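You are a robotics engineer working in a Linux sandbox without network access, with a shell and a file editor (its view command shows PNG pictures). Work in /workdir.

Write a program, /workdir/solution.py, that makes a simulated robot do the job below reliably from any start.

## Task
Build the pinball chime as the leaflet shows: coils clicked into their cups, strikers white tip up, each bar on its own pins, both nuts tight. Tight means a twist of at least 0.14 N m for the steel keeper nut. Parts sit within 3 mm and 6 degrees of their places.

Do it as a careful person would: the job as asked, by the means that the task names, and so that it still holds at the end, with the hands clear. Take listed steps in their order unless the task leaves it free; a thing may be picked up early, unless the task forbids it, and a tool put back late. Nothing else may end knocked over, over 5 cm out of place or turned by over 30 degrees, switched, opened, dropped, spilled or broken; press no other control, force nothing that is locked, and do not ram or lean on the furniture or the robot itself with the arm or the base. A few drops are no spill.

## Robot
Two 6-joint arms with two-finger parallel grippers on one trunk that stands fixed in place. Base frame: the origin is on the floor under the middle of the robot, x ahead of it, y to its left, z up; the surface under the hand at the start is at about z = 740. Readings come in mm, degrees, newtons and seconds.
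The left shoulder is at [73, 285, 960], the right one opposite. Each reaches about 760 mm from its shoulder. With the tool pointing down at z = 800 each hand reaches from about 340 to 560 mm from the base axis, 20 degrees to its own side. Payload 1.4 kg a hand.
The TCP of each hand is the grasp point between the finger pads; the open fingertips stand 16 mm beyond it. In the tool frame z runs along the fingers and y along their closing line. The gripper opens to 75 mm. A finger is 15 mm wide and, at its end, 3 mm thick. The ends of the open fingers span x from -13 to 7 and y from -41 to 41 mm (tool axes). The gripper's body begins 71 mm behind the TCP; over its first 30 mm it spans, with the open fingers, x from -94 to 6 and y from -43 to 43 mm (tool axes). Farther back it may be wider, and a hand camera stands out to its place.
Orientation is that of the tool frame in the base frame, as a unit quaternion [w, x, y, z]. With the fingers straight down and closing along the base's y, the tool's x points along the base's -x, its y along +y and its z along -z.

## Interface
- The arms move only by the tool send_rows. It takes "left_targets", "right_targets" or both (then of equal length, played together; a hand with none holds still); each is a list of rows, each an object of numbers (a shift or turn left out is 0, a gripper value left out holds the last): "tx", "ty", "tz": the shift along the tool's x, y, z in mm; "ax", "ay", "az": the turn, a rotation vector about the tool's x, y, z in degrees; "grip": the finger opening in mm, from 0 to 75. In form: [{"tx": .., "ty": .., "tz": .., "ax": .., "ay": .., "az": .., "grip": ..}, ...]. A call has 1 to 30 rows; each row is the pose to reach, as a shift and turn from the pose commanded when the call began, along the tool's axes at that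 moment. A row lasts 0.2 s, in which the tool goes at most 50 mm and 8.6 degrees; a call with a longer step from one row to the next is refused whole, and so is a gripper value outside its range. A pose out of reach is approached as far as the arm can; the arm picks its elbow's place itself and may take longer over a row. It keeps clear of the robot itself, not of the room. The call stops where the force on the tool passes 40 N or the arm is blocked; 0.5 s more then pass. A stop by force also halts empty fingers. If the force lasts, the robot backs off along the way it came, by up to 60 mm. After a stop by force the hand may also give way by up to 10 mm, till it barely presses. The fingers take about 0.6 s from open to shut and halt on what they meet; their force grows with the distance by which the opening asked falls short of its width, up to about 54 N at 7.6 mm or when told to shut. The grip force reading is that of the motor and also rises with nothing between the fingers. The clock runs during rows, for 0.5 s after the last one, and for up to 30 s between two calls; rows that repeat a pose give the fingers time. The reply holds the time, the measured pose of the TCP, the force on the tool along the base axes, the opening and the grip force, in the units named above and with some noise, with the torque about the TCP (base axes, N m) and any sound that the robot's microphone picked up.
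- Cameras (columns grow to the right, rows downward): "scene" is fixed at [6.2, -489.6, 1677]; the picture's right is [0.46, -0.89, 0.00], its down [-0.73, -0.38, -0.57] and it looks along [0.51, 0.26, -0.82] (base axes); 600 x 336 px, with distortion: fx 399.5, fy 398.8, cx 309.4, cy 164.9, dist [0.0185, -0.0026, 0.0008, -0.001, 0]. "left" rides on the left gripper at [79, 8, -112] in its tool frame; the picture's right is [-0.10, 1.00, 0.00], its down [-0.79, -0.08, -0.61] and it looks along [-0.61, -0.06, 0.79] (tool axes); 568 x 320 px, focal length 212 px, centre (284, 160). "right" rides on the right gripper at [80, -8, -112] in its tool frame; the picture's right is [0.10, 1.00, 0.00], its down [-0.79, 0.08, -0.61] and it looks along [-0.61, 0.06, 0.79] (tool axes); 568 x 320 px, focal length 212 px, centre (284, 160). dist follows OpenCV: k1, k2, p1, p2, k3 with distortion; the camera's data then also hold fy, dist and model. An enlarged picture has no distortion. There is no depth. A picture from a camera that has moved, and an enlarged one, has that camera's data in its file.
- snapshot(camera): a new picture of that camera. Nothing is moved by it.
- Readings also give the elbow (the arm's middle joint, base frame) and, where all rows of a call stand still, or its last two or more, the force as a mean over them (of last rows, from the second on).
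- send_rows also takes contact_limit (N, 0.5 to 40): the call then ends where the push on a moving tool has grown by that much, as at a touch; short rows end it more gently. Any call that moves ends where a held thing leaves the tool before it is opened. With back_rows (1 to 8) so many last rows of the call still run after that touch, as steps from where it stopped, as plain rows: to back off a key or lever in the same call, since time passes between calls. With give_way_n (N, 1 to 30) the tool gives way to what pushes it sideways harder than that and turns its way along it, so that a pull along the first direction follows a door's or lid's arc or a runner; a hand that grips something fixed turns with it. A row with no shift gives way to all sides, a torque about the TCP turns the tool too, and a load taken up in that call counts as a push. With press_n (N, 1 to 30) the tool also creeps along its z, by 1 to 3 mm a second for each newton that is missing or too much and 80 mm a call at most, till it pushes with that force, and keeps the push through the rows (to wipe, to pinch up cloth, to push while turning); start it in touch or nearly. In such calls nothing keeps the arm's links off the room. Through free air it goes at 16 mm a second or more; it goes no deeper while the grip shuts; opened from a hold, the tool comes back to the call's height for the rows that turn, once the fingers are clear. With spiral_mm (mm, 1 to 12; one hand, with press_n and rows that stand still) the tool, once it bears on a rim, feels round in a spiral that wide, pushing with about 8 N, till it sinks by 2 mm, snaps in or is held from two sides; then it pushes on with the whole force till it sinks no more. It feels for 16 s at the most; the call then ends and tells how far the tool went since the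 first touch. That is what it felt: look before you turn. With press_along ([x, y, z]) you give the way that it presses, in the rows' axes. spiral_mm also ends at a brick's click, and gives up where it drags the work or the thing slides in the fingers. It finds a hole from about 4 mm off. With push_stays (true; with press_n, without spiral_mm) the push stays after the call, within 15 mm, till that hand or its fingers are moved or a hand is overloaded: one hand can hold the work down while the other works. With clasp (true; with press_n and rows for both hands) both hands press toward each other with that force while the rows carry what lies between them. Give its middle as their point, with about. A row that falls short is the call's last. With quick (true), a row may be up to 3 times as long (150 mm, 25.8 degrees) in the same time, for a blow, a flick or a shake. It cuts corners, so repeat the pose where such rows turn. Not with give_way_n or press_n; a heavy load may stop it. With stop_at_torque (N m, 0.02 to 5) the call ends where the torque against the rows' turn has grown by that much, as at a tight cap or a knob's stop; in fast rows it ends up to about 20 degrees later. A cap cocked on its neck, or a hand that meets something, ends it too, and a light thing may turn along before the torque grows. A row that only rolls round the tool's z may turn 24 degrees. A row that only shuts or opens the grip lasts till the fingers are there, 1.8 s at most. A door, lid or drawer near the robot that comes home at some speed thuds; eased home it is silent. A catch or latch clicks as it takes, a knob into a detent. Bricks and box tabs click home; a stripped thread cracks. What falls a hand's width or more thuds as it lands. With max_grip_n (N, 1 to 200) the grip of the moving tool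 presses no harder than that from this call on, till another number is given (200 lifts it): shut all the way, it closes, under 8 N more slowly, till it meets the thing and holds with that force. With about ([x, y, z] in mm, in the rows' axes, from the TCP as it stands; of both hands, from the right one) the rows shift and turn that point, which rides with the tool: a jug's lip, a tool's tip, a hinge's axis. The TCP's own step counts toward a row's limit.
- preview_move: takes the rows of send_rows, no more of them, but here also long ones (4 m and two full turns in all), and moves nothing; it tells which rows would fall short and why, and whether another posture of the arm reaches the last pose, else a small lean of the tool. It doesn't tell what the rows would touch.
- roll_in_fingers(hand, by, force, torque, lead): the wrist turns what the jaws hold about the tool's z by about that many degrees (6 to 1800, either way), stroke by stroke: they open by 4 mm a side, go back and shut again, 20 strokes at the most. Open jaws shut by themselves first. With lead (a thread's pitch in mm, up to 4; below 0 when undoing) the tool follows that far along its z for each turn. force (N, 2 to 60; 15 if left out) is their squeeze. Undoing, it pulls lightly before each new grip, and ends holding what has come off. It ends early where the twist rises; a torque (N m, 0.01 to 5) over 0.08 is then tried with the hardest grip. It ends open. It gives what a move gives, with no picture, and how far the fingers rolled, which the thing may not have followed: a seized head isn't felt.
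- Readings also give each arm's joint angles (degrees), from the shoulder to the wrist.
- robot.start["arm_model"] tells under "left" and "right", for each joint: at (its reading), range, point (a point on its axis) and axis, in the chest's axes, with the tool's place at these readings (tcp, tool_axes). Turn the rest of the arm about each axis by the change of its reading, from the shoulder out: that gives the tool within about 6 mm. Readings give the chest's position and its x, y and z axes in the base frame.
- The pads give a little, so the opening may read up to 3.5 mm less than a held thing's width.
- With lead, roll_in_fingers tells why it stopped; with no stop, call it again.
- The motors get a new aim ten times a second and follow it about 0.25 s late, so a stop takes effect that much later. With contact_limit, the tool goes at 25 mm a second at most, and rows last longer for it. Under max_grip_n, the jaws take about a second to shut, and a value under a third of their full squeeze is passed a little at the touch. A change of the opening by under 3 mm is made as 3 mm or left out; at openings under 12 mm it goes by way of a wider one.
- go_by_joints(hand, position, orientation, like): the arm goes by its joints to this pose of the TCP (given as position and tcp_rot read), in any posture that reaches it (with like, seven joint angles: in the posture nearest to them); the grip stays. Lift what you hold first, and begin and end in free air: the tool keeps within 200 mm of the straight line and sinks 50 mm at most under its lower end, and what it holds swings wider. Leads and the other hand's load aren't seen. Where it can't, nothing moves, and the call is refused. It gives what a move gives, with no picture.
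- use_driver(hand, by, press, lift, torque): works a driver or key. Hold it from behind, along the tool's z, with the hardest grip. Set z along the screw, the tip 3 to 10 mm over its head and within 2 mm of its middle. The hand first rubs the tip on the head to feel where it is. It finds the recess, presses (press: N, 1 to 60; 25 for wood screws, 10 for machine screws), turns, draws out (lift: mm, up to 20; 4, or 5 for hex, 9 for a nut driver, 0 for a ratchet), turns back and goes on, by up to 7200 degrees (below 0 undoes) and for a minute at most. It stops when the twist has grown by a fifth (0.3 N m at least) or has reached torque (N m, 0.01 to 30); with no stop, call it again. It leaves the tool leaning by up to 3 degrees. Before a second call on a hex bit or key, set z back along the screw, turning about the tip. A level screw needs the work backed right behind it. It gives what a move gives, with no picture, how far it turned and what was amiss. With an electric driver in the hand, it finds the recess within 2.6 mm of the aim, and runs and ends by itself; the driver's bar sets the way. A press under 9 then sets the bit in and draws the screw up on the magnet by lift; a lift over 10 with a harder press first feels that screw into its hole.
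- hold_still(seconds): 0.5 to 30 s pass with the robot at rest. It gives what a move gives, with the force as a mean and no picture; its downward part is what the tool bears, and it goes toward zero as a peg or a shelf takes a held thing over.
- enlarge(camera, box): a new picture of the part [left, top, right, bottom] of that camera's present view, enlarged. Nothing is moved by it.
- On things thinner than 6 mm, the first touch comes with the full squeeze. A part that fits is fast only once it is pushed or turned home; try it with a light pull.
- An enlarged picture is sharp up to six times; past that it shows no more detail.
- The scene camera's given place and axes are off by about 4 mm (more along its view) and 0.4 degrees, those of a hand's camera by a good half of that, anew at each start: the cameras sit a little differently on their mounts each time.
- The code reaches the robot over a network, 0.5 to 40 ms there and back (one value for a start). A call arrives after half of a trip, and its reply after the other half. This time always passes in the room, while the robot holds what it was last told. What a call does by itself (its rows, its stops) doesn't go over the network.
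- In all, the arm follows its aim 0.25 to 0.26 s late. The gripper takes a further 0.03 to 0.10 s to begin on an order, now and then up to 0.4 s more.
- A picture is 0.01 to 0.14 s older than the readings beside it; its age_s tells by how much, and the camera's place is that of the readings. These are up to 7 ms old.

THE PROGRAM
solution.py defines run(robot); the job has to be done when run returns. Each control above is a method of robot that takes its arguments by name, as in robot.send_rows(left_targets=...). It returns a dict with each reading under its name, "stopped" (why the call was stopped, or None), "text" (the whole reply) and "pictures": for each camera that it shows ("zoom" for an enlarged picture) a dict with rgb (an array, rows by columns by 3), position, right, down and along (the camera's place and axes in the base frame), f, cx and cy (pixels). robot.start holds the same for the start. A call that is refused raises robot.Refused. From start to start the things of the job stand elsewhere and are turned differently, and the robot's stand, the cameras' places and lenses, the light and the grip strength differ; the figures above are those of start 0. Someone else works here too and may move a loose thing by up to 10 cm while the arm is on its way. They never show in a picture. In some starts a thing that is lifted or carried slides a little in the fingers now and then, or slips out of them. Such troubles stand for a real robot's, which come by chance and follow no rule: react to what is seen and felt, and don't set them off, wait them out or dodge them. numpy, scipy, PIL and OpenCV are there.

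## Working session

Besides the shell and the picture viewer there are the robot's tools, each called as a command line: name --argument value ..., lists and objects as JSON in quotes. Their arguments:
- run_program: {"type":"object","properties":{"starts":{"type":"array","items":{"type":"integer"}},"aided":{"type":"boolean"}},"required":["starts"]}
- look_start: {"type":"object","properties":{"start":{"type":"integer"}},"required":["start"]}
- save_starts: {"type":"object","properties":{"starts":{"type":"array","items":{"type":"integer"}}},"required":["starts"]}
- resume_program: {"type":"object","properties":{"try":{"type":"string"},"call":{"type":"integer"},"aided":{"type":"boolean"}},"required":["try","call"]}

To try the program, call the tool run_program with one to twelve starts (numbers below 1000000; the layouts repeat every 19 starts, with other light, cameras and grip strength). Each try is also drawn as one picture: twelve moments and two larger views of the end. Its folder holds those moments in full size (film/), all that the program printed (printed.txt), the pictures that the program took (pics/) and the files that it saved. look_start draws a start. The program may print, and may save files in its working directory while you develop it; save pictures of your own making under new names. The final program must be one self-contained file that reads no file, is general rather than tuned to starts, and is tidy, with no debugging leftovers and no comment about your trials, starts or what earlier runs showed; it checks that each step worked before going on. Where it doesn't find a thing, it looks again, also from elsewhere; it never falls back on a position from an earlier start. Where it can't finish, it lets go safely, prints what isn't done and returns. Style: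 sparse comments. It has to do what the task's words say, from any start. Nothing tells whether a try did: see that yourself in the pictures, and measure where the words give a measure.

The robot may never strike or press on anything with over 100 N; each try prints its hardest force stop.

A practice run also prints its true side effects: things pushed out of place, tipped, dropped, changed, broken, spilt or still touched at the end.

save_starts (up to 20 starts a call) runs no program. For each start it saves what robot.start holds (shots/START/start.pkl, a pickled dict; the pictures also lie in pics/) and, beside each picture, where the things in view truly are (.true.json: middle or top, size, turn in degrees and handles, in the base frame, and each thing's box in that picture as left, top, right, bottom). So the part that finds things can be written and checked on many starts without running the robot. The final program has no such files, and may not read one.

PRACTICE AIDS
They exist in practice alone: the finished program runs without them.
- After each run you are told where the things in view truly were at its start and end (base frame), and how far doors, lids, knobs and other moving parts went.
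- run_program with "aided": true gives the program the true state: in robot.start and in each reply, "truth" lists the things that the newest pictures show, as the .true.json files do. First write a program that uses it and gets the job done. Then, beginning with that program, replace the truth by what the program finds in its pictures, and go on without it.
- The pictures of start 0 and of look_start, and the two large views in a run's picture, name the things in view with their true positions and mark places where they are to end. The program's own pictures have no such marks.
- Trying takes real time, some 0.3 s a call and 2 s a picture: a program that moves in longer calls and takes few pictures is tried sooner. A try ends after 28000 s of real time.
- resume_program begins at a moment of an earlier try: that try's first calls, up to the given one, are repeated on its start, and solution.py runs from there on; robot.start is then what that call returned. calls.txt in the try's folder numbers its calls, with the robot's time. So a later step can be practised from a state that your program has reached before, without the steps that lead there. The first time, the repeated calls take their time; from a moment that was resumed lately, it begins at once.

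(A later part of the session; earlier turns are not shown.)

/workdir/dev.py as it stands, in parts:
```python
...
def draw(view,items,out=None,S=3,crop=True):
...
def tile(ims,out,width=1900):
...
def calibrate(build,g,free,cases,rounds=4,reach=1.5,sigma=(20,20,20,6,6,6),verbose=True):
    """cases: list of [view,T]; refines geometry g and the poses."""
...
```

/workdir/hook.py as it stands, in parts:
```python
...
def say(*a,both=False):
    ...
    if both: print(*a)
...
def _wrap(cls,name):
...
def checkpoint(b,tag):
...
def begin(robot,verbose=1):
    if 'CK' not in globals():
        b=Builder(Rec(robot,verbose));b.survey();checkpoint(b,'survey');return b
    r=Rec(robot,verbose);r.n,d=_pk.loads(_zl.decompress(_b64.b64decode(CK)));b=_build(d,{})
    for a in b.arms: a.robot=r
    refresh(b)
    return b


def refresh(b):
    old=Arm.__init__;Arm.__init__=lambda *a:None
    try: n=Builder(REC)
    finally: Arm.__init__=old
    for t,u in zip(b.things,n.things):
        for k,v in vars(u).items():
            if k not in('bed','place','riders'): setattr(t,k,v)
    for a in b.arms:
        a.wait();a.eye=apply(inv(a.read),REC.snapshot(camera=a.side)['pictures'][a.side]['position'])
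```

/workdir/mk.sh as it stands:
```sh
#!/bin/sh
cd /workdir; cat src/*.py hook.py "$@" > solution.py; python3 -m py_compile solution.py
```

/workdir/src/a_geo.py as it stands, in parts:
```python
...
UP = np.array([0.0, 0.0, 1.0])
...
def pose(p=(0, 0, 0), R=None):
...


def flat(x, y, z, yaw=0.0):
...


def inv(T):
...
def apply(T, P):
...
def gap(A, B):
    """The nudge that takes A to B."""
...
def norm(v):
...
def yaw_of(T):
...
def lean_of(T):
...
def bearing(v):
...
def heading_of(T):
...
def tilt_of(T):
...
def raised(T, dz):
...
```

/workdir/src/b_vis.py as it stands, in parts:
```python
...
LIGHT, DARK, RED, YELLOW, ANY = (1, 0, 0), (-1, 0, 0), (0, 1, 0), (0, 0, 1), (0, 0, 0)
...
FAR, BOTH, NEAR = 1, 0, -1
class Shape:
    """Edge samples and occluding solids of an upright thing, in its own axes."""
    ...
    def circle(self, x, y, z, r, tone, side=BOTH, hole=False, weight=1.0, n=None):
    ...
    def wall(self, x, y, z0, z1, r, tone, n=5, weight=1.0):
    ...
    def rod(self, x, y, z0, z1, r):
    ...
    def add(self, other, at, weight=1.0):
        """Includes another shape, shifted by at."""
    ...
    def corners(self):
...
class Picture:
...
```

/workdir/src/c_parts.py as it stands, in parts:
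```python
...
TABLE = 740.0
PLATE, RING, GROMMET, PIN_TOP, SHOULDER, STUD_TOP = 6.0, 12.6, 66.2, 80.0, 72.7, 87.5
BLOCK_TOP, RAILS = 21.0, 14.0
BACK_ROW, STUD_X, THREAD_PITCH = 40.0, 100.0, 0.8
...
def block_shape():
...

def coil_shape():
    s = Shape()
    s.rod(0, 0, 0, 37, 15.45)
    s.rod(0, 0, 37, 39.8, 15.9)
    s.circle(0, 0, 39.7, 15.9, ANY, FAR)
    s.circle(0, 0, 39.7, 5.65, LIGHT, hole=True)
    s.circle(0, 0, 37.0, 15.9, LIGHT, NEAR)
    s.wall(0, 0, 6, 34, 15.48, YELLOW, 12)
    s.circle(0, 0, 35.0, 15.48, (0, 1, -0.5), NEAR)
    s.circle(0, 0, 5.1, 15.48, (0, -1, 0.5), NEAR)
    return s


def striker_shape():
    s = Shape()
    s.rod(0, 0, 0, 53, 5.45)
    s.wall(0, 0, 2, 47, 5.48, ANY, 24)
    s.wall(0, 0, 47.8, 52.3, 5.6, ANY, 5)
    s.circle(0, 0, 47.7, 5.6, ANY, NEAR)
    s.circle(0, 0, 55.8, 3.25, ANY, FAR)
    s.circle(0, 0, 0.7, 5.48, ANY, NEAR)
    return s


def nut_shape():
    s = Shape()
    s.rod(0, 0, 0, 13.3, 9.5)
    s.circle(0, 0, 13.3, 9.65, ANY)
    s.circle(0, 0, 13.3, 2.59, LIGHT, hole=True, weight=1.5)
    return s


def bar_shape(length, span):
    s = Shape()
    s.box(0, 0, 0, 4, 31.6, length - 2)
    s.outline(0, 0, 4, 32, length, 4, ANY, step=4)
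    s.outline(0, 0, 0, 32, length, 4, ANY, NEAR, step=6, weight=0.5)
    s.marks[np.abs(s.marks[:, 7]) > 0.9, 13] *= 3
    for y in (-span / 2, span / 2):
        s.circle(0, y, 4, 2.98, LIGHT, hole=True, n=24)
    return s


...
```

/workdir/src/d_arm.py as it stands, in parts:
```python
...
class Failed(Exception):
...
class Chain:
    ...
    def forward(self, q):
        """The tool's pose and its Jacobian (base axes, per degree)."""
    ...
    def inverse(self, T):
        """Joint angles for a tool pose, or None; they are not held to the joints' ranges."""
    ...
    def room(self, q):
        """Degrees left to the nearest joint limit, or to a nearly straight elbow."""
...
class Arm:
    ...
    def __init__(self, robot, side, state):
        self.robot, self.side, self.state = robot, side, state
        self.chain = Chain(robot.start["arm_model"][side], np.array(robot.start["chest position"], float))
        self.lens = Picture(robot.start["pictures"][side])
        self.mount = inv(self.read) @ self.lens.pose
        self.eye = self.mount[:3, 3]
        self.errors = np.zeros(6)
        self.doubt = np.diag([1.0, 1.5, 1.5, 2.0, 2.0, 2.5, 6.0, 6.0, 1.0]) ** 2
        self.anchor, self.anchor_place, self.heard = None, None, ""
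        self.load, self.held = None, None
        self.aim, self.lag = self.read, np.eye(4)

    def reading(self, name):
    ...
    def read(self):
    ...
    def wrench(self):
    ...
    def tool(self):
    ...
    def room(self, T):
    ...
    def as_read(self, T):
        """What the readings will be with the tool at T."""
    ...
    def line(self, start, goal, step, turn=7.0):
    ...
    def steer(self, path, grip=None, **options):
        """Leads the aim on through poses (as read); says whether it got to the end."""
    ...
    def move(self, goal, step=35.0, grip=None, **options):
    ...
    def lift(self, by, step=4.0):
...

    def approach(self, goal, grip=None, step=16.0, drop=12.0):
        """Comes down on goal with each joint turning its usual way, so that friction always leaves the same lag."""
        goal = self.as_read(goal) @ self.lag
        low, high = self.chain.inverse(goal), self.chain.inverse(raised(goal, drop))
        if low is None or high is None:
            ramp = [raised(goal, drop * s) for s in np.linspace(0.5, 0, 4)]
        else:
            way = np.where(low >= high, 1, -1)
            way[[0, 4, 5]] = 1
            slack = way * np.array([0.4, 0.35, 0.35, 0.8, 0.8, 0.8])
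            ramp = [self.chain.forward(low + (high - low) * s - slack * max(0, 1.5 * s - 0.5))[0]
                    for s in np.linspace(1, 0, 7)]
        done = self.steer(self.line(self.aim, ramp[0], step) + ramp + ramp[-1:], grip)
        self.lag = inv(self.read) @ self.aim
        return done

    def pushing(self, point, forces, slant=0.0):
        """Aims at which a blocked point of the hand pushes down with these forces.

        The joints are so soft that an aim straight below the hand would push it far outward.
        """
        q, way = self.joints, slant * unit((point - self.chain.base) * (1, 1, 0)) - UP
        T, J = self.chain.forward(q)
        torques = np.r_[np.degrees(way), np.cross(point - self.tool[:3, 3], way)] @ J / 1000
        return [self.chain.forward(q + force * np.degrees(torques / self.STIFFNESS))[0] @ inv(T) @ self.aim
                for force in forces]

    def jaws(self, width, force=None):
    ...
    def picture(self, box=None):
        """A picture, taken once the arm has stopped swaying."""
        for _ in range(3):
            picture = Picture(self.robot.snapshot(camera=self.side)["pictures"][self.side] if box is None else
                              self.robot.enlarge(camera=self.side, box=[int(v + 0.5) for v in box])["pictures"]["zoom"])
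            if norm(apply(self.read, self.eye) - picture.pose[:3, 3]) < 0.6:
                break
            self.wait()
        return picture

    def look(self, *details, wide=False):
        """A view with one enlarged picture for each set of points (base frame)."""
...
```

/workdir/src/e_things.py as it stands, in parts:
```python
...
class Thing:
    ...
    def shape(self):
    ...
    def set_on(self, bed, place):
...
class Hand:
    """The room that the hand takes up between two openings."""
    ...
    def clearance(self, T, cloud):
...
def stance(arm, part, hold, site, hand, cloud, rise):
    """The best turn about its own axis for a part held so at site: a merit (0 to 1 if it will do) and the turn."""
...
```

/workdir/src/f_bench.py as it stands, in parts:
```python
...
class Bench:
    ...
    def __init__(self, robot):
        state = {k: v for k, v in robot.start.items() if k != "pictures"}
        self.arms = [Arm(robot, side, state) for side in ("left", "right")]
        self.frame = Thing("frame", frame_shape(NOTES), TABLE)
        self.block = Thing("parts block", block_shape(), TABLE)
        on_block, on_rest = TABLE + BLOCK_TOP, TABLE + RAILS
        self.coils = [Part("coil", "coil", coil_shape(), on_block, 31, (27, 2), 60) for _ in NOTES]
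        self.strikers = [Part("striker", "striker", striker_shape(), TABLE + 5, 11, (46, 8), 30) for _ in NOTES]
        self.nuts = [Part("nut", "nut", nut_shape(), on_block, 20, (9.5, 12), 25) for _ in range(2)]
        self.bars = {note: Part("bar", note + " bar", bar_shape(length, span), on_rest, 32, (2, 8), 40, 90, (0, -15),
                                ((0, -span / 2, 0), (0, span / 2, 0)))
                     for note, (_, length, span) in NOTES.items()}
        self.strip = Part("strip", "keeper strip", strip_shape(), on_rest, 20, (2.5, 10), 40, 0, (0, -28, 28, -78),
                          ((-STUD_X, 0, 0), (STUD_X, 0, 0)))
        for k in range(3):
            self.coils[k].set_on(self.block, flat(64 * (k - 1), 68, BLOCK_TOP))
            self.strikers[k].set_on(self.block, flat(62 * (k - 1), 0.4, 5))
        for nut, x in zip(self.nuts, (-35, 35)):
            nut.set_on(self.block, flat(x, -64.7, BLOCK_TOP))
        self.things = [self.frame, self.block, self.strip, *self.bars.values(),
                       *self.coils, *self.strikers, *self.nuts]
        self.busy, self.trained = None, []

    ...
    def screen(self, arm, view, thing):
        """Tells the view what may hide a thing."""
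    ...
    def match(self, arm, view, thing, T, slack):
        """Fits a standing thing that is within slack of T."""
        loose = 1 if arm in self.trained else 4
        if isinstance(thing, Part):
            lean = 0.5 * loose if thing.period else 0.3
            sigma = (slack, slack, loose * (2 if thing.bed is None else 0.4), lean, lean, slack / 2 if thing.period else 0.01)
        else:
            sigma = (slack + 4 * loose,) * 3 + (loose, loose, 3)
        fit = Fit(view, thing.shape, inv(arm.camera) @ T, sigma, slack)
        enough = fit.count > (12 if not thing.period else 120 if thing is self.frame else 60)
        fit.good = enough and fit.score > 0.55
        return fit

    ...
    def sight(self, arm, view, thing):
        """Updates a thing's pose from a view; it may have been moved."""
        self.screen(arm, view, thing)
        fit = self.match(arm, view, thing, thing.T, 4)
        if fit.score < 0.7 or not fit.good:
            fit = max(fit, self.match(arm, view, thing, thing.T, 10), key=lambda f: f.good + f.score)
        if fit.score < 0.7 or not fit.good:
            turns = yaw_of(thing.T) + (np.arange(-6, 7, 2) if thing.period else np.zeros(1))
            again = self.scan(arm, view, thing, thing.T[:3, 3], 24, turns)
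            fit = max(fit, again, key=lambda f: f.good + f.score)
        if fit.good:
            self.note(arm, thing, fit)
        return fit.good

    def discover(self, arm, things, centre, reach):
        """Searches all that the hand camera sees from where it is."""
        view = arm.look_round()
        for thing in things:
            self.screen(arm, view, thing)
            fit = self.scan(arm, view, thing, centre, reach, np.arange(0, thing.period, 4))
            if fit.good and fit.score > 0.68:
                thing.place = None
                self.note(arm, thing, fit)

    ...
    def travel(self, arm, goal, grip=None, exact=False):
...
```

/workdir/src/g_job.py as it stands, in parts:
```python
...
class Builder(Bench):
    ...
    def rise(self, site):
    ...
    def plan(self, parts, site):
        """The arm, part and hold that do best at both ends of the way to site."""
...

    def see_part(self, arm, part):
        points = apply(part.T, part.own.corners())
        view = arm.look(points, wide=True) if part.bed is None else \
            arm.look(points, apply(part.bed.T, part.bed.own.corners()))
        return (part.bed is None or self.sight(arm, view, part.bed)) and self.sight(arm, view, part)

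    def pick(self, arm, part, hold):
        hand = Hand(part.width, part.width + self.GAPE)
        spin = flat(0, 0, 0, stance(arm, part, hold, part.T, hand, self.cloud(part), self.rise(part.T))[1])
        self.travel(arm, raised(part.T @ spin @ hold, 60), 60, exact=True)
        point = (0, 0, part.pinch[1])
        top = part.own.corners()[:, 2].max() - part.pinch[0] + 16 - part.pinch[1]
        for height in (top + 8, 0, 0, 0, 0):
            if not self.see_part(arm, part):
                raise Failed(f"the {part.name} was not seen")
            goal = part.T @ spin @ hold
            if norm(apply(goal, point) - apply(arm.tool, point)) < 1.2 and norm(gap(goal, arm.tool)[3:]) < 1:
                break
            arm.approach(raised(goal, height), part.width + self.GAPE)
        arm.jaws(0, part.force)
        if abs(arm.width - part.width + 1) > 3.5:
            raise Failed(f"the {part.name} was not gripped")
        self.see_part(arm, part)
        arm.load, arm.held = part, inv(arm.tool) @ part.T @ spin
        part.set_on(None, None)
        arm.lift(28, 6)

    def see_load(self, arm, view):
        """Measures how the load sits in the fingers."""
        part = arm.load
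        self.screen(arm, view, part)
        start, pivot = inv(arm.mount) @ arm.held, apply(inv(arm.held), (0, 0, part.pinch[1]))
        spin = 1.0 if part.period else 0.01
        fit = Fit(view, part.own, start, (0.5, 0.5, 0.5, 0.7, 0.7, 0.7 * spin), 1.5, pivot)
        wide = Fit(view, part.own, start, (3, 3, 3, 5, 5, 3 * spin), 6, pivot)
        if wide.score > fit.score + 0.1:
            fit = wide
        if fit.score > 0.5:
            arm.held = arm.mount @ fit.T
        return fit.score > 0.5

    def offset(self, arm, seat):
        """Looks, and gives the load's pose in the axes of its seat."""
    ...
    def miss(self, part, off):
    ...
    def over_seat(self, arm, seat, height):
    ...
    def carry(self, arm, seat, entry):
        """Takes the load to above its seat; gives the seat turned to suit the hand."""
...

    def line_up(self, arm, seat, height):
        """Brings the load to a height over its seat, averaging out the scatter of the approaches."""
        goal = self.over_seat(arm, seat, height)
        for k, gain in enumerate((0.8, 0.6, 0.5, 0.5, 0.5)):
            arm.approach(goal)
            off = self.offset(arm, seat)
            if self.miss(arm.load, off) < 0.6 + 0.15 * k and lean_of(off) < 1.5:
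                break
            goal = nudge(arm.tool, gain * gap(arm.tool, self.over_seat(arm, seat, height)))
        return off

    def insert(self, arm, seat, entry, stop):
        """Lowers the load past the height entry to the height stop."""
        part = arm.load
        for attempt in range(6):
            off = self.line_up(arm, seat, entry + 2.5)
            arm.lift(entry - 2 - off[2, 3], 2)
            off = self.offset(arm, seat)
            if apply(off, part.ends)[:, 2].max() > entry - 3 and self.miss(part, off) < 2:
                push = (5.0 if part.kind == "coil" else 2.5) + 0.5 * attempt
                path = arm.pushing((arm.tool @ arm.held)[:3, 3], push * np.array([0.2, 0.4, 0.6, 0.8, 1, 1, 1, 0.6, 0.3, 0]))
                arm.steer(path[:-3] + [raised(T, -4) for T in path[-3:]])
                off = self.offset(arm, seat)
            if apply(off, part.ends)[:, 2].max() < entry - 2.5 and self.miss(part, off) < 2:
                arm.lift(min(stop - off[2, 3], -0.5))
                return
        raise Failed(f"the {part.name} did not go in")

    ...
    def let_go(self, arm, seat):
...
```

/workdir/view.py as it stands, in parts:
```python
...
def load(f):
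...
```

View /workdir/tmp/v.png

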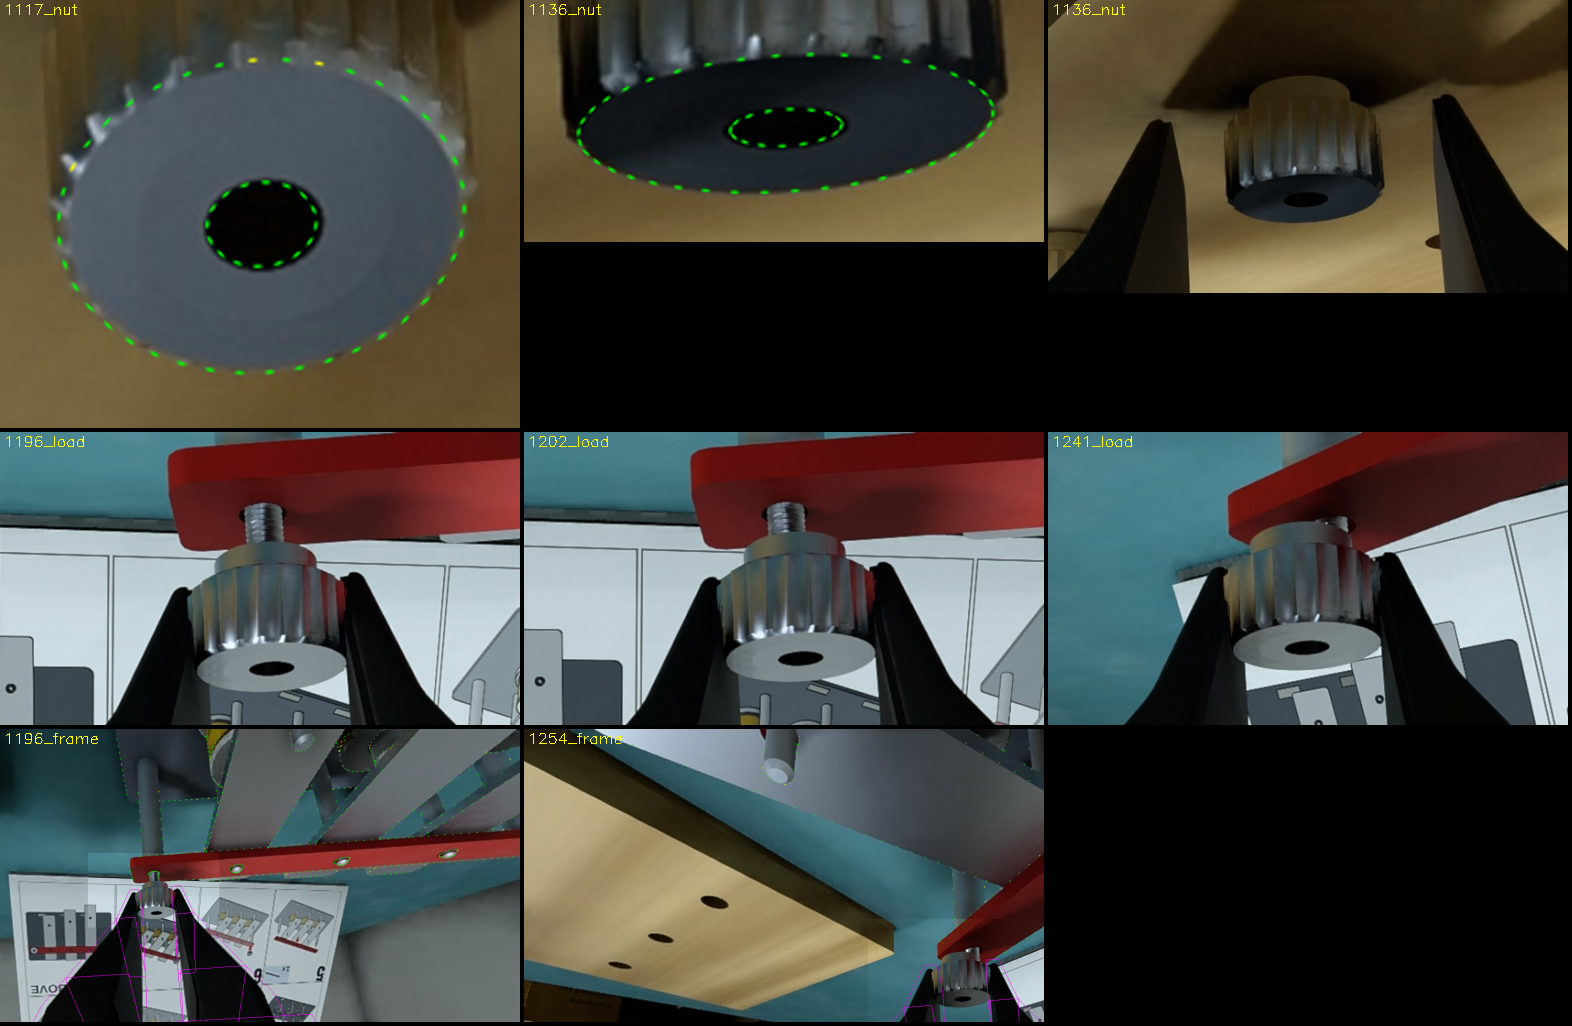

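```bash
cd /workdir; cat > cal3.py <<'EOF'
from view import *
def nut(g):
    s=Shape()
    s.rod(0,0,0,g['zk'],g['rc']-.1);s.rod(0,0,g['zk']+.3,g['zt']-.3,g['rt'])
    s.circle(0,0,g['zt'],g['rt'],ANY);s.circle(0,0,g['zt'],g['rh'],ANY,hole=True,weight=1.5)
    s.wall(0,0,.6,g['zk']-.4,g['rc'],ANY,4);s.circle(0,0,g['z0'],g['rc'],ANY,NEAR)
    s.wall(0,0,5,12.5,g['rk'],ANY,6);s.circle(0,0,g['zk'],g['rk2'],ANY,NEAR)
    return s
def striker(g):
    s=Shape()
    s.rod(0,0,0,53,5.45)
    s.wall(0,0,2,47,g['r'],ANY,24);s.wall(0,0,48.2,52.3,g['rt'],ANY,5)
    s.circle(0,0,g['zr'],g['rt'],ANY,NEAR);s.circle(0,0,g['zt'],g['rtop'],ANY)
    return s
def coil(g):
    s=Shape()
    s.rod(0,0,0,37,15.3);s.rod(0,0,37,39.6,15.7)
    s.circle(0,0,g['zt'],g['rt'],ANY,FAR);s.circle(0,0,g['zh'],g['rh'],LIGHT,hole=True)
    s.circle(0,0,g['zf'],g['rt'],LIGHT,NEAR);s.wall(0,0,6,34,g['r'],YELLOW,12)
    s.circle(0,0,g['z1'],g['r'],(0,1,-.5),NEAR);s.circle(0,0,g['z2'],g['r'],(0,-1,.5),NEAR)
    return s
def go(fn,g,z,files,others=(),free=None):
    def build(g):
        s=block_shape().add(fn(g),(g['x'],g['y'],z))
        return s
    cases=[]
    for f in files:
        v,s,T=load(f);v.solids+=[(o,T@flat(*p)) for o,p in others];cases.append([v,T])
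    calibrate(build,g,free or list(g),cases,6,2.0)
    return build,cases
def files(run,ns): return [glob.glob(f'runs/{run}*/views/{n:04d}_parts_block.pkl')[0] for n in ns]
if __name__=='__main__':
    g=dict(x=-35,y=-64.7,zt=14,rt=9.3,rh=2.6,rc=6.5,zk=4,rk=10,rk2=9.9,z0=0.1)
    build,cases=go(nut,g,21,files('020',(1117,1130,1133,1136,1149)))
    ims=[]
    for v,T in cases[:4]:
        M=draw(v,[(nut(g),T@flat(g['x'],g['y'],21))],S=6);k=390/M.shape[1];ims.append(cv2.resize(M,None,fx=k,fy=k))
    tile(ims,'tmp/v.png',1600)
    print(sorted(os.path.basename(f)[:4] for f in glob.glob('runs/018*/views/*parts_block*')))
    print(sorted(os.path.basename(f)[:4] for f in glob.glob('runs/017*/views/*parts_block*')))
    g=dict(x=-62,y=.4,r=5.48,rt=5.6,zr=47.7,zt=55.8,rtop=3.25)
    go(striker,g,5,files('018',(223,226,229,232,235)))
EOF
python3 cal3.py
```

```text
[0.91 0.93 0.92 0.91 0.91] x=-34.88(0.24) y=-64.90(0.20) zt=13.90(0.15) rt=9.15(0.03) rh=2.70(0.04) rc=6.50(0.00) zk=4.13(0.17) rk=9.97(0.04) rk2=9.57(0.06) z0=-0.14(0.19)
['0223', '0226', '0229', '0232', '0235', '0239', '0330', '0333', '0336', '0349', '0352', '0366', '0451', '0454', '0457', '0460', '0470', '0473']
['0078', '0081', '0084', '0087', '0123', '0126', '0129', '0132', '0135', '0173', '0176', '0179', '0182', '0185', '0189', '0223', '0226', '0229']
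[0.89 0.85 0.87 0.88 0.87] x=-61.74(0.31) y=-0.43(0.29) r=5.44(0.03) rt=5.38(0.04) zr=47.56(0.18) zt=55.71(0.15) rtop=3.10(0.05)
```

View /workdir/tmp/v.png

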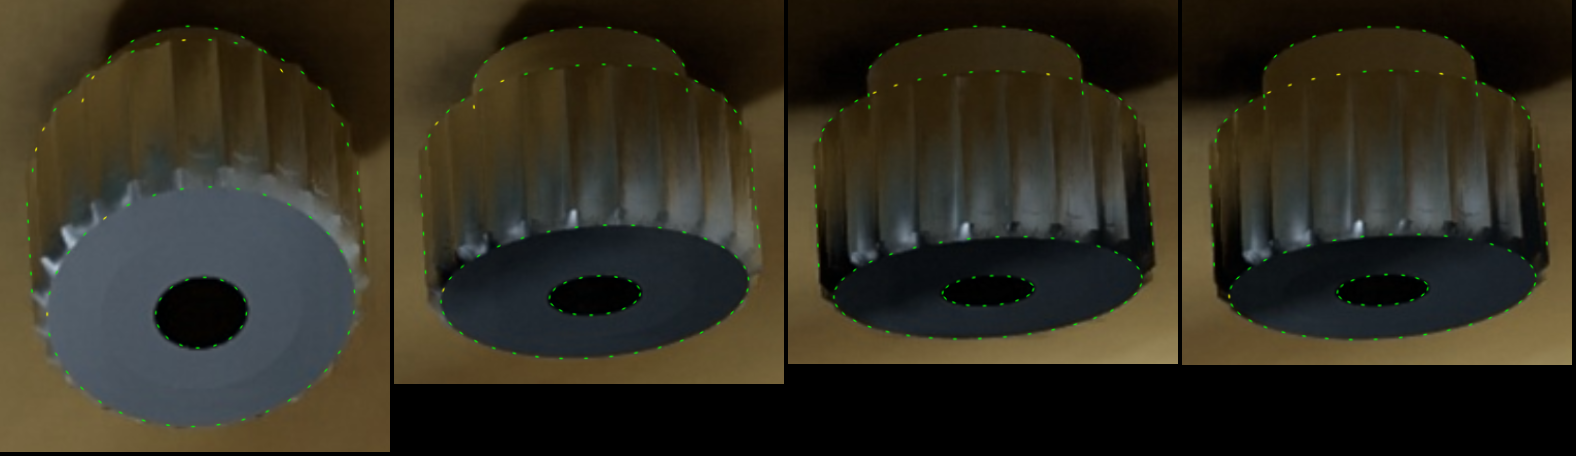

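```bash
cd /workdir; cat > cal4.py <<'EOF'
from cal3 import *
g0=dict(y=0,r=5.48,rt=5.45,zr=47.7,zt=55.8,rtop=3.15)
go(striker,dict(g0,x=0),5,files('018',(330,333,336,349,352)))
go(striker,dict(g0,x=62),5,files('018',(451,454,457,460,470)))
g0=dict(y=68,zt=39.7,rt=15.9,zh=39.7,rh=5.65,zf=37,r=15.48,z1=35,z2=5.1)
go(coil,dict(g0,x=-64),21,files('017',(78,81,84)))
go(coil,dict(g0,x=0),21,files('017',(123,126,129,132)))
go(coil,dict(g0,x=64),21,files('017',(173,176,179,182,185)))
fs=sorted(glob.glob('runs/015*/views/*parts_block*'));print([f[-20:-16] for f in fs])
go(coil,dict(g0,x=-64),21,fs[:3])
EOF
python3 cal4.py
```

```text
[0.84 0.87 0.87 0.87 0.87] y=3.80(0.82) r=5.47(0.04) rt=5.46(0.05) zr=46.23(0.38) zt=54.51(0.33) rtop=3.00(0.05) x=-0.94(0.25)
[0.83 0.86 0.89 0.89 0.89] y=0.48(0.71) r=5.52(0.04) rt=5.42(0.05) zr=47.12(0.38) zt=55.22(0.33) rtop=3.04(0.05) x=61.47(0.14)
[0.81 0.77 0.7 ] y=67.26(0.65) zt=39.72(0.72) rt=15.64(0.30) zh=39.71(0.72) rh=5.62(0.12) zf=36.82(0.67) r=15.17(0.29) z1=34.95(0.64) z2=5.10(0.23) x=-63.82(0.57)
[0.8  0.82 0.76 0.77] y=68.00(0.34) zt=39.45(0.15) rt=15.89(0.07) zh=39.65(0.15) rh=5.72(0.05) zf=36.89(0.17) r=15.33(0.05) z1=34.85(0.16) z2=4.60(0.24) x=0.46(0.20)
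[0.81 0.83 0.84 0.84 0.83] y=68.71(0.38) zt=39.31(0.21) rt=15.99(0.06) zh=39.70(0.22) rh=5.98(0.04) zf=36.83(0.25) r=15.42(0.06) z1=34.66(0.24) z2=4.18(0.32) x=63.32(0.09)
['0068', '0071', '0074', '0077', '0080', '0136', '0139', '0142', '0145', '0185', '0188', '0191']
[0.79 0.75 0.65] y=67.26(0.31) zt=40.18(0.19) rt=15.35(0.10) zh=39.70(0.19) rh=5.65(0.06) zf=37.10(0.20) r=15.19(0.08) z1=35.30(0.20) z2=5.50(0.22) x=-64.81(0.32)
```

```bash
cd /workdir; python3 - <<'EOF'
s=open('src/c_parts.py').read()
a=s.index('def coil_shape'); b=s.index('def bar_shape')
s=s[:a]+'''def coil_shape():
    s = Shape()
    s.rod(0, 0, 0, 37, 15.45)
    s.rod(0, 0, 37, 39.8, 15.9)
    s.circle(0, 0, 39.7, 15.98, ANY, FAR)
    s.circle(0, 0, 39.7, 5.7, LIGHT, hole=True)
    s.circle(0, 0, 37.0, 15.98, LIGHT, NEAR)
    s.wall(0, 0, 6, 34, 15.53, YELLOW, 12)
    s.circle(0, 0, 35.0, 15.53, (0, 1, -0.5), NEAR)
    s.circle(0, 0, 5.0, 15.53, (0, -1, 0.5), NEAR)
    return s


def striker_shape():
    s = Shape()
    s.rod(0, 0, 0, 53, 5.4)
    s.wall(0, 0, 2, 47, 5.48, ANY, 24)
    s.wall(0, 0, 48.2, 52.3, 5.46, ANY, 5)
    s.circle(0, 0, 47.7, 5.46, ANY, NEAR)
    s.circle(0, 0, 55.8, 3.08, ANY)
    s.circle(0, 0, 0.7, 5.48, ANY, NEAR)
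    return s


def nut_shape():
    s = Shape()
    s.rod(0, 0, 0, 4.1, 6.4)
    s.rod(0, 0, 4.4, 13.7, 9.2)
    s.circle(0, 0, 14, 9.17, ANY)
    s.circle(0, 0, 14, 2.7, ANY, hole=True, weight=1.5)
    s.wall(0, 0, 5, 12.5, 9.97, ANY, 6, 0.5)
    s.circle(0, 0, 4.2, 9.57, ANY, NEAR, weight=0.5)
    s.wall(0, 0, 0.6, 3.6, 6.5, ANY, 4)
    s.circle(0, 0, 0, 6.5, ANY, NEAR)
    return s


'''+s[b:]
open('src/c_parts.py','w').write(s)
s=open('src/d_arm.py').read()
s=s.replace("        self.eye = self.mount[:3, 3]\n","        self.tip = inv(self.mount)[:3, 3]\n")
s=s.replace("if norm(apply(self.read, self.eye) - picture.pose[:3, 3]) < 0.6:","if norm(apply(picture.pose, self.tip) - self.read[:3, 3]) < 0.5:")
open('src/d_arm.py','w').write(s)
s=open('hook.py').read()
s=s.replace("a.eye=apply(inv(a.read),REC.snapshot(camera=a.side)['pictures'][a.side]['position'])","a.tip=apply(inv(Picture(REC.snapshot(camera=a.side)['pictures'][a.side]).pose),a.read[:3,3])")
open('hook.py','w').write(s)
s=open('src/f_bench.py').read()
s=s.replace("(12 if not thing.period else 120 if thing is self.frame else 60)","(50 if thing.period else 12)")
s=s.replace("if fit.good and fit.score > 0.68:","if fit.good and fit.score > 0.68 and fit.count > (200 if thing is self.frame else 80):")
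s=s.replace('''        self.screen(arm, view, thing)
        fit = self.match(arm, view, thing, thing.T, 4)
''','''        self.screen(arm, view, thing)
        if thing.bed is self.block:
            thing.place = flat(*thing.place[:2, 3], thing.level - TABLE, yaw_of(thing.place))
        fit = self.match(arm, view, thing, thing.T, 4)
''')
s=s.replace("flat(x, -64.7, BLOCK_TOP)","flat(x, -65, BLOCK_TOP)").replace("flat(62 * (k - 1), 0.4, 5)","flat(62 * (k - 1), 0, 5)")
open('src/f_bench.py','w').write(s)
EOF
cat > e9.py <<'EOF'
def sweep(b,arm,part,site,tilt,room):
    way=bearing(site[:3,3]-arm.chain.base)
    def ok(h):
        T=flat(*site[:3,3],way+h)@part.hold(tilt,0);return arm.room(raised(T,12))>room
    hi=0;lo=0
    while hi<100 and ok(hi+5): hi+=5
    while lo>-100 and ok(lo-5): lo-=5
    say('  sweep',arm.side,tilt,lo,hi)
    return way+hi,way+lo
def run(robot):
    b=begin(robot,1)
    try:
        x=STUD_X;seat=flat(x,BACK_ROW,SHOULDER+5);entry=STUD_TOP-SHOULDER-5
        arm,part,hold=b.plan(b.nuts,b.frame.T@seat)
        hold=part.hold(40,0)
        b.pick(arm,part,hold)
        hi,lo=sweep(b,arm,part,b.frame.T@seat,tilt_of(hold),18)
        seat=seat@flat(0,0,0,hi-heading_of(b.frame.T@seat@inv(arm.held)))
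        b.travel(arm,b.over_seat(arm,seat,entry+15),exact=True);b.offset(arm,seat)
        arm.approach(b.over_seat(arm,seat,entry+13));b.offset(arm,seat)
        off=b.line_up(arm,seat,entry+2.5);checkpoint(b,'hover')
        arm.lift(entry-3-off[2,3],2);b.offset(arm,seat)
        rest=arm.aim;point=(arm.tool@arm.held)[:3,3]
        arm.steer(arm.pushing(point,[.5,1,1.5,2,2,2],.2));b.offset(arm,seat)
        arm.steer(arm.line(arm.aim,rest,6));b.offset(arm,seat)
        for k in range(1,7):
            s=seat@flat(0,0,0,(lo-hi)*k/6)
            arm.steer([arm.as_read(b.over_seat(arm,seat@flat(0,0,0,(lo-hi)*(k-1+u)/6),entry-4))@arm.lag for u in (.2,.4,.6,.8,1,1)]);b.offset(arm,s)
        arm.lift(8,2);b.offset(arm,s);checkpoint(b,'turned')
    except Exception: say(_tb.format_exc(),both=True)
EOF
./mk.sh runs/018*/ck_1110* e9.py
```

```text
(no output)
```

resume_program --try "018_start7" --call 1110 --aided true

```text
start 7: the program ran to its end; ended at 1022 s after 99 calls; force stops 0; side effects: ch nut0 is still touched; picture: runs/021_start7/film.png
truly, at the start (base frame, mm): chime frame middle [495.0, 105.0, 784.0], turned -65.0 degrees; chime striker middle [545.0, -103.0, 773.0], turned -89.0 degrees; long chime bar middle [446.0, 328.0, 756.0], turned -100.0 degrees; chime striker middle [546.0, -165.0, 773.0], turned -89.0 degrees; medium chime bar middle [467.0, 458.0, 756.0], turned -100.0 degrees; chime striker middle [547.0, -227.0, 773.0], turned -89.0 degrees; short chime bar middle [456.0, 393.0, 756.0], turned -100.0 degrees; red keeper strip middle [332.0, 238.0, 756.0], turned -78.0 degrees; chime coil middle [613.0, -100.0, 781.0], turned -89.0 degrees; chime coil middle [614.0, -164.0, 781.0], turned -89.0 degrees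; chime coil middle [615.0, -228.0, 781.0], turned -89.0 degrees; steel keeper nut middle [481.0, -131.0, 768.0], turned -89.0 degrees; steel keeper nut middle [482.0, -201.0, 768.0], turned -89.0 degrees; keeper rest middle [332.0, 238.0, 747.0], turned 12.0 degrees; chime bar rest middle [456.0, 393.0, 747.0], turned -100.0 degrees; chime parts block middle [546.0, -165.0, 750.0], turned -89.0 degrees
truly, at the end (base frame, mm): chime frame middle [495.0, 106.0, 784.0], turned -65.0 degrees; long chime bar middle [464.0, 153.0, 808.0], turned -65.0 degrees; medium chime bar middle [494.0, 105.0, 808.0], turned -65.0 degrees; chime striker middle [522.0, 57.0, 774.0], turned -49.0 degrees; short chime bar middle [521.0, 56.0, 808.0], turned -65.0 degrees; red keeper strip middle [532.0, 122.0, 815.0], turned -65.0 degrees; chime coil middle [465.0, 154.0, 766.0], turned -80.0 degrees; chime coil middle [493.0, 105.0, 766.0], turned -80.0 degrees; chime coil middle [522.0, 56.0, 766.0], turned -69.0 degrees; steel keeper nut middle [573.0, 31.0, 829.0], turned -126.0 degrees; steel keeper nut middle [482.0, -201.0, 768.0], turned -89.0 degrees; chime parts block middle [546.0, -165.0, 750.0], turned -89.0 degrees; chime leaflet middle [794.0, 169.0, 873.0], turned -78.0 degrees; keeper rest middle [332.0, 238.0, 747.0], turned 12.0 degrees; chime bar rest middle [456.0, 393.0, 747.0], turned -100.0 degrees
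```

```bash
cd /workdir; grep -v "sees frame\|sees parts\|load nut True 0.[89]" runs/021*/log.txt | sed 's/  */ /g; s/ at \[.*//' | cut -c1-170
```

```text
 #1111 wait
 #1113 wait
#1114 PLAN nut ('left', array([ 478.34, -129.73, 760.83]), 'tilt', 32, array([-6.36, 0. , 19.68])) 3.4 s
 #1117 l sees nut 0.89 n=83 d=[ 0.01 -0.11 0.05 0. 0.02 0. ]
 #1120 l sees nut 0.94 n=83 d=[ 0.27 0.16 -0.11 -0.06 0.05 -0. ]
 #1123 wait
 #1125 wait
 #1127 wait
 #1129 wait
 #1131 wait
 #1133 wait
 #1133 l sees nut 0.91 n=85 d=[-0.06 -0.05 -0.14 -0.06 0.05 -0. ]
 #1136 l sees nut 0.86 n=85 d=[-0.01 -0. -0.17 -0.04 0.06 -0. ]
 #1139 wait
 #1141 wait
 #1143 wait
 #1145 wait
 #1147 wait
 #1149 wait
 #1149 l sees nut 0.89 n=85 d=[-0.04 -0.18 -0.18 -0.06 0.07 0. ]
 #1151 t=977.0 send_rows l 4r [0. 0. 0. 0. 0. 0. 0.] {'max_grip_n': 25} p=[473.2, -131.7, 783.3] F=[-2.1, 1.8, 0.2] M=[-0.05, -0.05, 0.01] w=18.9 gf=22.6 
 #1153 l sees nut 0.92 n=55 d=[ 0.54 -0.81 -0.13 -0.04 0.05 0. ]
 sweep left 40.0 -55 55
 #1158 OFFSET [-3.53 1.32 19.07 0.53 -0.02 0.14] F [ 0.9 -0.8 0.5 0. 0.01 0. ]
 #1161 OFFSET [-1.67 -1.89 24.13 -0.32 -0.25 -0.49] F [ 1.6 -1.7 0.1 -0.01 -0.03 0.01]
 #1164 OFFSET [ 1.56 2.3 10.73 0.19 -0.17 0.31] F [ 0.4 -0.2 0.3 0.05 -0.02 -0.01]
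 #1167 OFFSET [ 1.24 -0.85 12.32 -0.63 -0. 0.16] F [ 2.2 -0.9 -0.2 0.01 0. -0.01]
 #1170 OFFSET [ 1.78 1.07 10.94 0.31 -0.16 0.28] F [ 1.6 -1.3 -0.6 -0.01 0.04 -0.01]
 #1173 OFFSET [ 0.69 -0.14 14.8 -0.07 0.22 0.02] F [ 1.3 -0.5 -0.2 0. 0.03 0. ]
CHECKPOINT 1173 hover t 998.4 real 43 {'hold_still': 4, 'snapshot': 1, 'send_rows': 22, 'enlarge': 11}
 #1176 OFFSET [ 0.2 0.23 6.02 0.15 0.39 -0.05] F [ 0.3 -1.2 0.1 -0.02 0.02 0.01]
 #1179 OFFSET [ 0.08 0.2 4.37 -0.13 -0.26 0.03] F [ 2.6 -1.4 2. 0.01 0.02 0.01]
 #1182 wait
 #1184 wait
 #1186 OFFSET [ 0.11 0.13 4.4 -0.33 -0.56 0.01] F [-1.4 1.1 -1.7 0.02 0. -0.01]
 #1189 OFFSET [ 0.1 0.07 4.38 -0.18 -0.44 0.63] F [ 7.4 -4.2 -0.1 0.12 0.1 0.03]
 #1192 OFFSET [ 0.19 0.18 3.94 0.13 -0.14 0.69] F [ 0.6 -0.1 0.4 -0.12 -0.04 0.05]
 #1195 OFFSET [-0.37 -0.09 3.98 0.19 0.45 0.32] F [ 1.6 -0.6 -0.3 0.01 0. 0.03]
 #1198 OFFSET [ 0.31 -0.32 3.7 0.5 -0.27 1.23] F [-1. 0.8 -1.3 0. -0.1 0.01]
 #1201 OFFSET [ 0.24 -0.57 3.57 0.39 0.04 1.18] F [-1.2 0.1 -1.3 0.05 -0.02 0.05]
 #1204 wait
 #1206 OFFSET [ 0.93 -0.74 3.43 -0.22 -0.25 -0.01] F [-3. 0. -0.7 0.06 -0.12 0.05]
 #1209 OFFSET [ 1.05 -0.9 3.32 -0.36 -0.2 -0.36] F [ 1.7 -0.4 -2.4 0.02 -0.16 0.02]
CHECKPOINT 1209 turned t 1022.0 real 84 {'hold_still': 8, 'snapshot': 2, 'send_rows': 46, 'enlarge': 19}
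```

```bash
cd /workdir; python3 - <<'EOF'
s=open('src/d_arm.py').read()
a=s.index('    def approach(self'); b=s.index('    def pushing(self')
s=s[:a]+'''    def ramp(self, low, high, wrist, grip, step):
        """Comes down with each joint turning its usual way, so that friction always leaves the same lag."""
        way = np.where(low >= high, 1, -1)
        way[[0, 4, 5]] = 1
        slack = way * np.array([0.4, 0.35, 0.35, wrist, wrist, wrist])
        path = [self.chain.forward(low + (high - low) * s - slack * max(0, 1.5 * s - 0.5))[0]
                for s in np.linspace(1, 0, 7)]
        done = self.steer(self.line(self.aim, path[0], step) + path + path[-1:], grip)
        self.lag = inv(self.read) @ self.aim
        return done

    def approach(self, goal, grip=None, step=16.0):
        low, high = (self.chain.inverse(raised(self.as_read(goal) @ self.lag, dz)) for dz in (0, 12))
        return self.move(goal, 8, grip) if low is None or high is None else self.ramp(low, high, 1.2, grip, step)

    def trim(self, point, shift, grip=None):
        """Shifts a point of the hand with the wrist joints at rest, which is more exact."""
        q = self.chain.inverse(self.aim)
        if q is None:
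            return self.steer([pose(shift) @ self.aim], grip)
        local = apply(inv(self.tool), point)
        place = lambda joints: apply(self.chain.forward(joints + self.errors)[0], local)
        J = np.array([place(q + 0.1 * e) - place(q) for e in np.eye(6)[:3]]).T / 0.1
        low, high = (q + np.r_[np.linalg.solve(J.T @ J + 0.05 * np.eye(3), J.T @ d), 0, 0, 0] for d in (shift, shift + 10 * UP))
        return self.ramp(low, high, 0, grip, 16)

'''+s[b:]
open('src/d_arm.py','w').write(s)

s=open('src/g_job.py').read()
a=s.index('    def see_part(self'); b=s.index('    def see_load(self')
s=s[:a]+'''    def see_part(self, arm, part):
        points = apply(part.T, part.own.corners())
        view = arm.look(points, wide=True) if part.bed is None else \\
            arm.look(points, apply(part.bed.T, part.bed.own.corners()))
        if part.bed:
            self.sight(arm, view, part.bed)
        return self.sight(arm, view, part)

    def reach(self, arm, part, hold):
        """Sets the open fingers round a part; hold is in the part's axes."""
        self.travel(arm, raised(part.T @ hold, 60), 60, exact=True)
        top = part.own.corners()[:, 2].max() - part.pinch[0] + 16 - part.pinch[1]
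        pinch = np.array([0, 0, part.pinch[1]])
        for k in range(6):
            if not self.see_part(arm, part):
                raise Failed(f"the {part.name} was not seen")
            goal = raised(part.T @ hold, 0 if k else top + 10)
            point = apply(arm.tool, pinch)
            shift, turn = apply(goal, pinch) - point, norm(gap(goal, arm.tool)[3:])
            if k > 1 and norm(shift) < 1.0 + 0.2 * k and turn < 2:
                return
            if k < 2 or turn >= 2:
                arm.approach(goal, part.width + self.GAPE)
            else:
                arm.trim(point, 0.8 * shift)

    def pick(self, arm, part, hold):
        hand = Hand(part.width, part.width + self.GAPE)
        spin = flat(0, 0, 0, stance(arm, part, hold, part.T, hand, self.cloud(part), self.rise(part.T))[1])
        self.reach(arm, part, spin @ hold)
        arm.jaws(0, part.force)
        if abs(arm.width - part.width + 1) > 3.5:
            raise Failed(f"the {part.name} was not gripped")
        self.see_part(arm, part)
        arm.load, arm.held = part, inv(arm.tool) @ part.T @ spin
        part.set_on(None, None)
        arm.lift(28, 6)

'''+s[b:]
a=s.index('    def line_up(self'); b=s.index('    def insert(self')
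s=s[:a]+'''    def line_up(self, arm, seat, height):
        """Brings the load to a height over its seat, averaging out the scatter of the approaches."""
        part, off, gain = arm.load, None, 1.0
        for k in range(6):
            if off is None or lean_of(off) > 1.5 or self.miss(part, pose(R=off[:3, :3])) > 0.5:
                arm.approach(self.over_seat(arm, seat, height))
                gain = 0.9
            else:
                point = apply(arm.tool @ arm.held, (0, 0, 0))
                arm.trim(point, gain * (apply(self.frame.T @ seat, height * UP) - point))
                gain = 0.6
            off = self.offset(arm, seat)
            if self.miss(part, off) < 0.6 + 0.1 * k and lean_of(off) < 1.5:
                break
        return off

'''+s[b:]
s+='''
    # ------------------------------------------------------------ the nuts

    def plan_strokes(self, nut):
        """The arm, tilt and first and last heading of the widest easy stroke round a nut."""
        hand, cloud = Hand(nut.width, nut.width + self.GAPE), self.cloud(nut)
        site = nut.T[:3, 3]
        cloud = cloud[np.hypot(*(cloud - site)[:, :2].T) > 25]
        best = 0.0, None
        for arm in self.arms:
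            way = bearing(site - arm.chain.base)
            for tilt in range(0, 49, 6):
                def free(turn):
                    T = flat(*site, way + turn) @ nut.hold(tilt, 0)
                    return arm.room(raised(T, 12)) > 14 and hand.clearance(T, cloud) > 6
                first, last = (side * next((a for a in range(0, 90, 10) if not free(side * (a + 10))), 90) for side in (1, -1))
                if free(0) and first - last + 50 - tilt > best[0] and first > last:
                    best = first - last + 50 - tilt, (arm, tilt, way + first, way + last)
        if best[1] is None:
            raise Failed("no hand can turn the nut")
        return best[1]

    def turned(self, arm, nut, angle):
        """The aim after the hand has gone round the nut's axis."""
        axis = pose(nut.T[:3, 3])
        return arm.as_read(axis @ flat(0, 0, 0, angle) @ inv(axis) @ arm.tool) @ inv(arm.read) @ arm.aim

    def screw(self, nut):
        arm, tilt, first, last = self.plan_strokes(nut)
        hold = flat(0, 0, 0, first - yaw_of(nut.T)) @ nut.hold(tilt, 0)
        self.reach(arm, nut, hold)
        n = int(np.ceil((first - last) / 7.5))
        speeds = [0.5] + [1] * (n - 1) + [0.5]
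        angles = np.cumsum(speeds) / sum(speeds) * (last - first)
        for stroke in range(40):
            start = arm.aim
            path = [raised(self.turned(arm, nut, a), -1.0) for a in angles]
            arm.jaws(0, 12)
            w0 = arm.wrench
            arm.steer(path + path[-1:] * 2)
            say('stroke', stroke, w0, arm.wrench, arm.width, arm.reading('grip_force'))
            twist = arm.wrench[5]
            arm.jaws(nut.width + self.GAPE)
            say('     open', arm.wrench)
            arm.steer([raised(T, 4) for T in path[::-1]] + [raised(start, dz) for dz in (4, 2, 0)])
            if stroke % 2 == 1:
                self.see_part(arm, nut)
                pinch = np.array([0, 0, nut.pinch[1]])
                shift = apply(nut.T @ hold, pinch) - apply(arm.tool, pinch)
                say('   nut', nut.place[:3, 3] - (0, BACK_ROW, SHOULDER + 5), shift)
                arm.steer([pose(0.7 * shift) @ arm.aim])
            yield stroke
'''
open('src/g_job.py','w').write(s)
s=open('src/f_bench.py').read()
s=s.replace("loose * (2 if thing.bed is None else 0.4)","loose * (0.4 if thing.bed is self.block else 2)")
open('src/f_bench.py','w').write(s)
s=open('hook.py').read()
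s+='''
@_wrap(Arm,'wait')
def _(old,s,*a):
    p=s.read[:3,3];r=old(s,*a);say('      moved',s.read[:3,3]-p,getattr(s,'_d',None));return r
@_wrap(Picture,'__init__')
def _(old,s,d):
    old(s,d)
    if 'B' in globals():
        for a in B.arms:
            if hasattr(a,'tip'): a._d=apply(s.pose,a.tip)-a.read[:3,3]
'''
s=s.replace("    refresh(b)\n","    globals()['B']=b;refresh(b)\n")
open('hook.py','w').write(s)
EOF
cat > e10.py <<'EOF'
def run(robot):
    b=begin(robot,1)
    try:
        x=STUD_X;seat=flat(x,BACK_ROW,SHOULDER+5);entry=STUD_TOP-SHOULDER-5
        arm,part,hold=b.plan(b.nuts,b.frame.T@seat)
        b.pick(arm,part,hold)
        seat=b.carry(arm,seat,entry);b.insert(arm,seat,entry,3.5);b.offset(arm,seat)
        b.let_go(arm,raised(seat,4.4));checkpoint(b,'set')
        say(b.plan_strokes(part)[1:])
        for k in b.screw(part):
            if k==15: checkpoint(b,'mid')
            if k>=25: break
    except Exception: say(_tb.format_exc(),both=True)
EOF
./mk.sh runs/018*/ck_1110* e10.py
```

```text
(no output)
```

resume_program --try "018_start7" --call 1110 --aided true

```text
start 7: the program ran to its end; ended at 1389 s after 281 calls; force stops 0; side effects: none; picture: runs/022_start7/film.png
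truly, at the start (base frame, mm): chime frame middle [495.0, 105.0, 784.0], turned -65.0 degrees; chime striker middle [545.0, -103.0, 773.0], turned -89.0 degrees; long chime bar middle [446.0, 328.0, 756.0], turned -100.0 degrees; chime striker middle [546.0, -165.0, 773.0], turned -89.0 degrees; medium chime bar middle [467.0, 458.0, 756.0], turned -100.0 degrees; chime striker middle [547.0, -227.0, 773.0], turned -89.0 degrees; short chime bar middle [456.0, 393.0, 756.0], turned -100.0 degrees; red keeper strip middle [332.0, 238.0, 756.0], turned -78.0 degrees; chime coil middle [613.0, -100.0, 781.0], turned -89.0 degrees; chime coil middle [614.0, -164.0, 781.0], turned -89.0 degrees; chime coil middle [615.0, -228.0, 781.0], turned -89.0 degrees; steel keeper nut middle [481.0, -131.0, 768.0], turned -89.0 degrees; steel keeper nut middle [482.0, -201.0, 768.0], turned -89.0 degrees; keeper rest middle [332.0, 238.0, 747.0], turned 12.0 degrees; chime bar rest middle [456.0, 393.0, 747.0], turned -100.0 degrees; chime parts block middle [546.0, -165.0, 750.0], turned -89.0 degrees
truly, at the end (base frame, mm): chime frame middle [495.0, 105.0, 784.0], turned -65.0 degrees; long chime bar middle [464.0, 153.0, 808.0], turned -65.0 degrees; chime striker middle [494.0, 105.0, 774.0], turned -54.0 degrees; medium chime bar middle [494.0, 105.0, 808.0], turned -65.0 degrees; chime striker middle [522.0, 56.0, 774.0], turned -49.0 degrees; short chime bar middle [521.0, 56.0, 808.0], turned -65.0 degrees; red keeper strip middle [531.0, 122.0, 815.0], turned -66.0 degrees; chime coil middle [465.0, 153.0, 766.0], turned -80.0 degrees; chime coil middle [493.0, 105.0, 766.0], turned -80.0 degrees; chime coil middle [522.0, 56.0, 766.0], turned -69.0 degrees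; steel keeper nut middle [573.0, 31.0, 824.0], turned -116.0 degrees; steel keeper nut middle [482.0, -201.0, 768.0], turned -89.0 degrees; chime parts block middle [546.0, -165.0, 750.0], turned -89.0 degrees; chime leaflet middle [794.0, 169.0, 873.0], turned -78.0 degrees; keeper rest middle [332.0, 238.0, 747.0], turned 12.0 degrees; chime bar rest middle [456.0, 393.0, 747.0], turned -100.0 degrees
```

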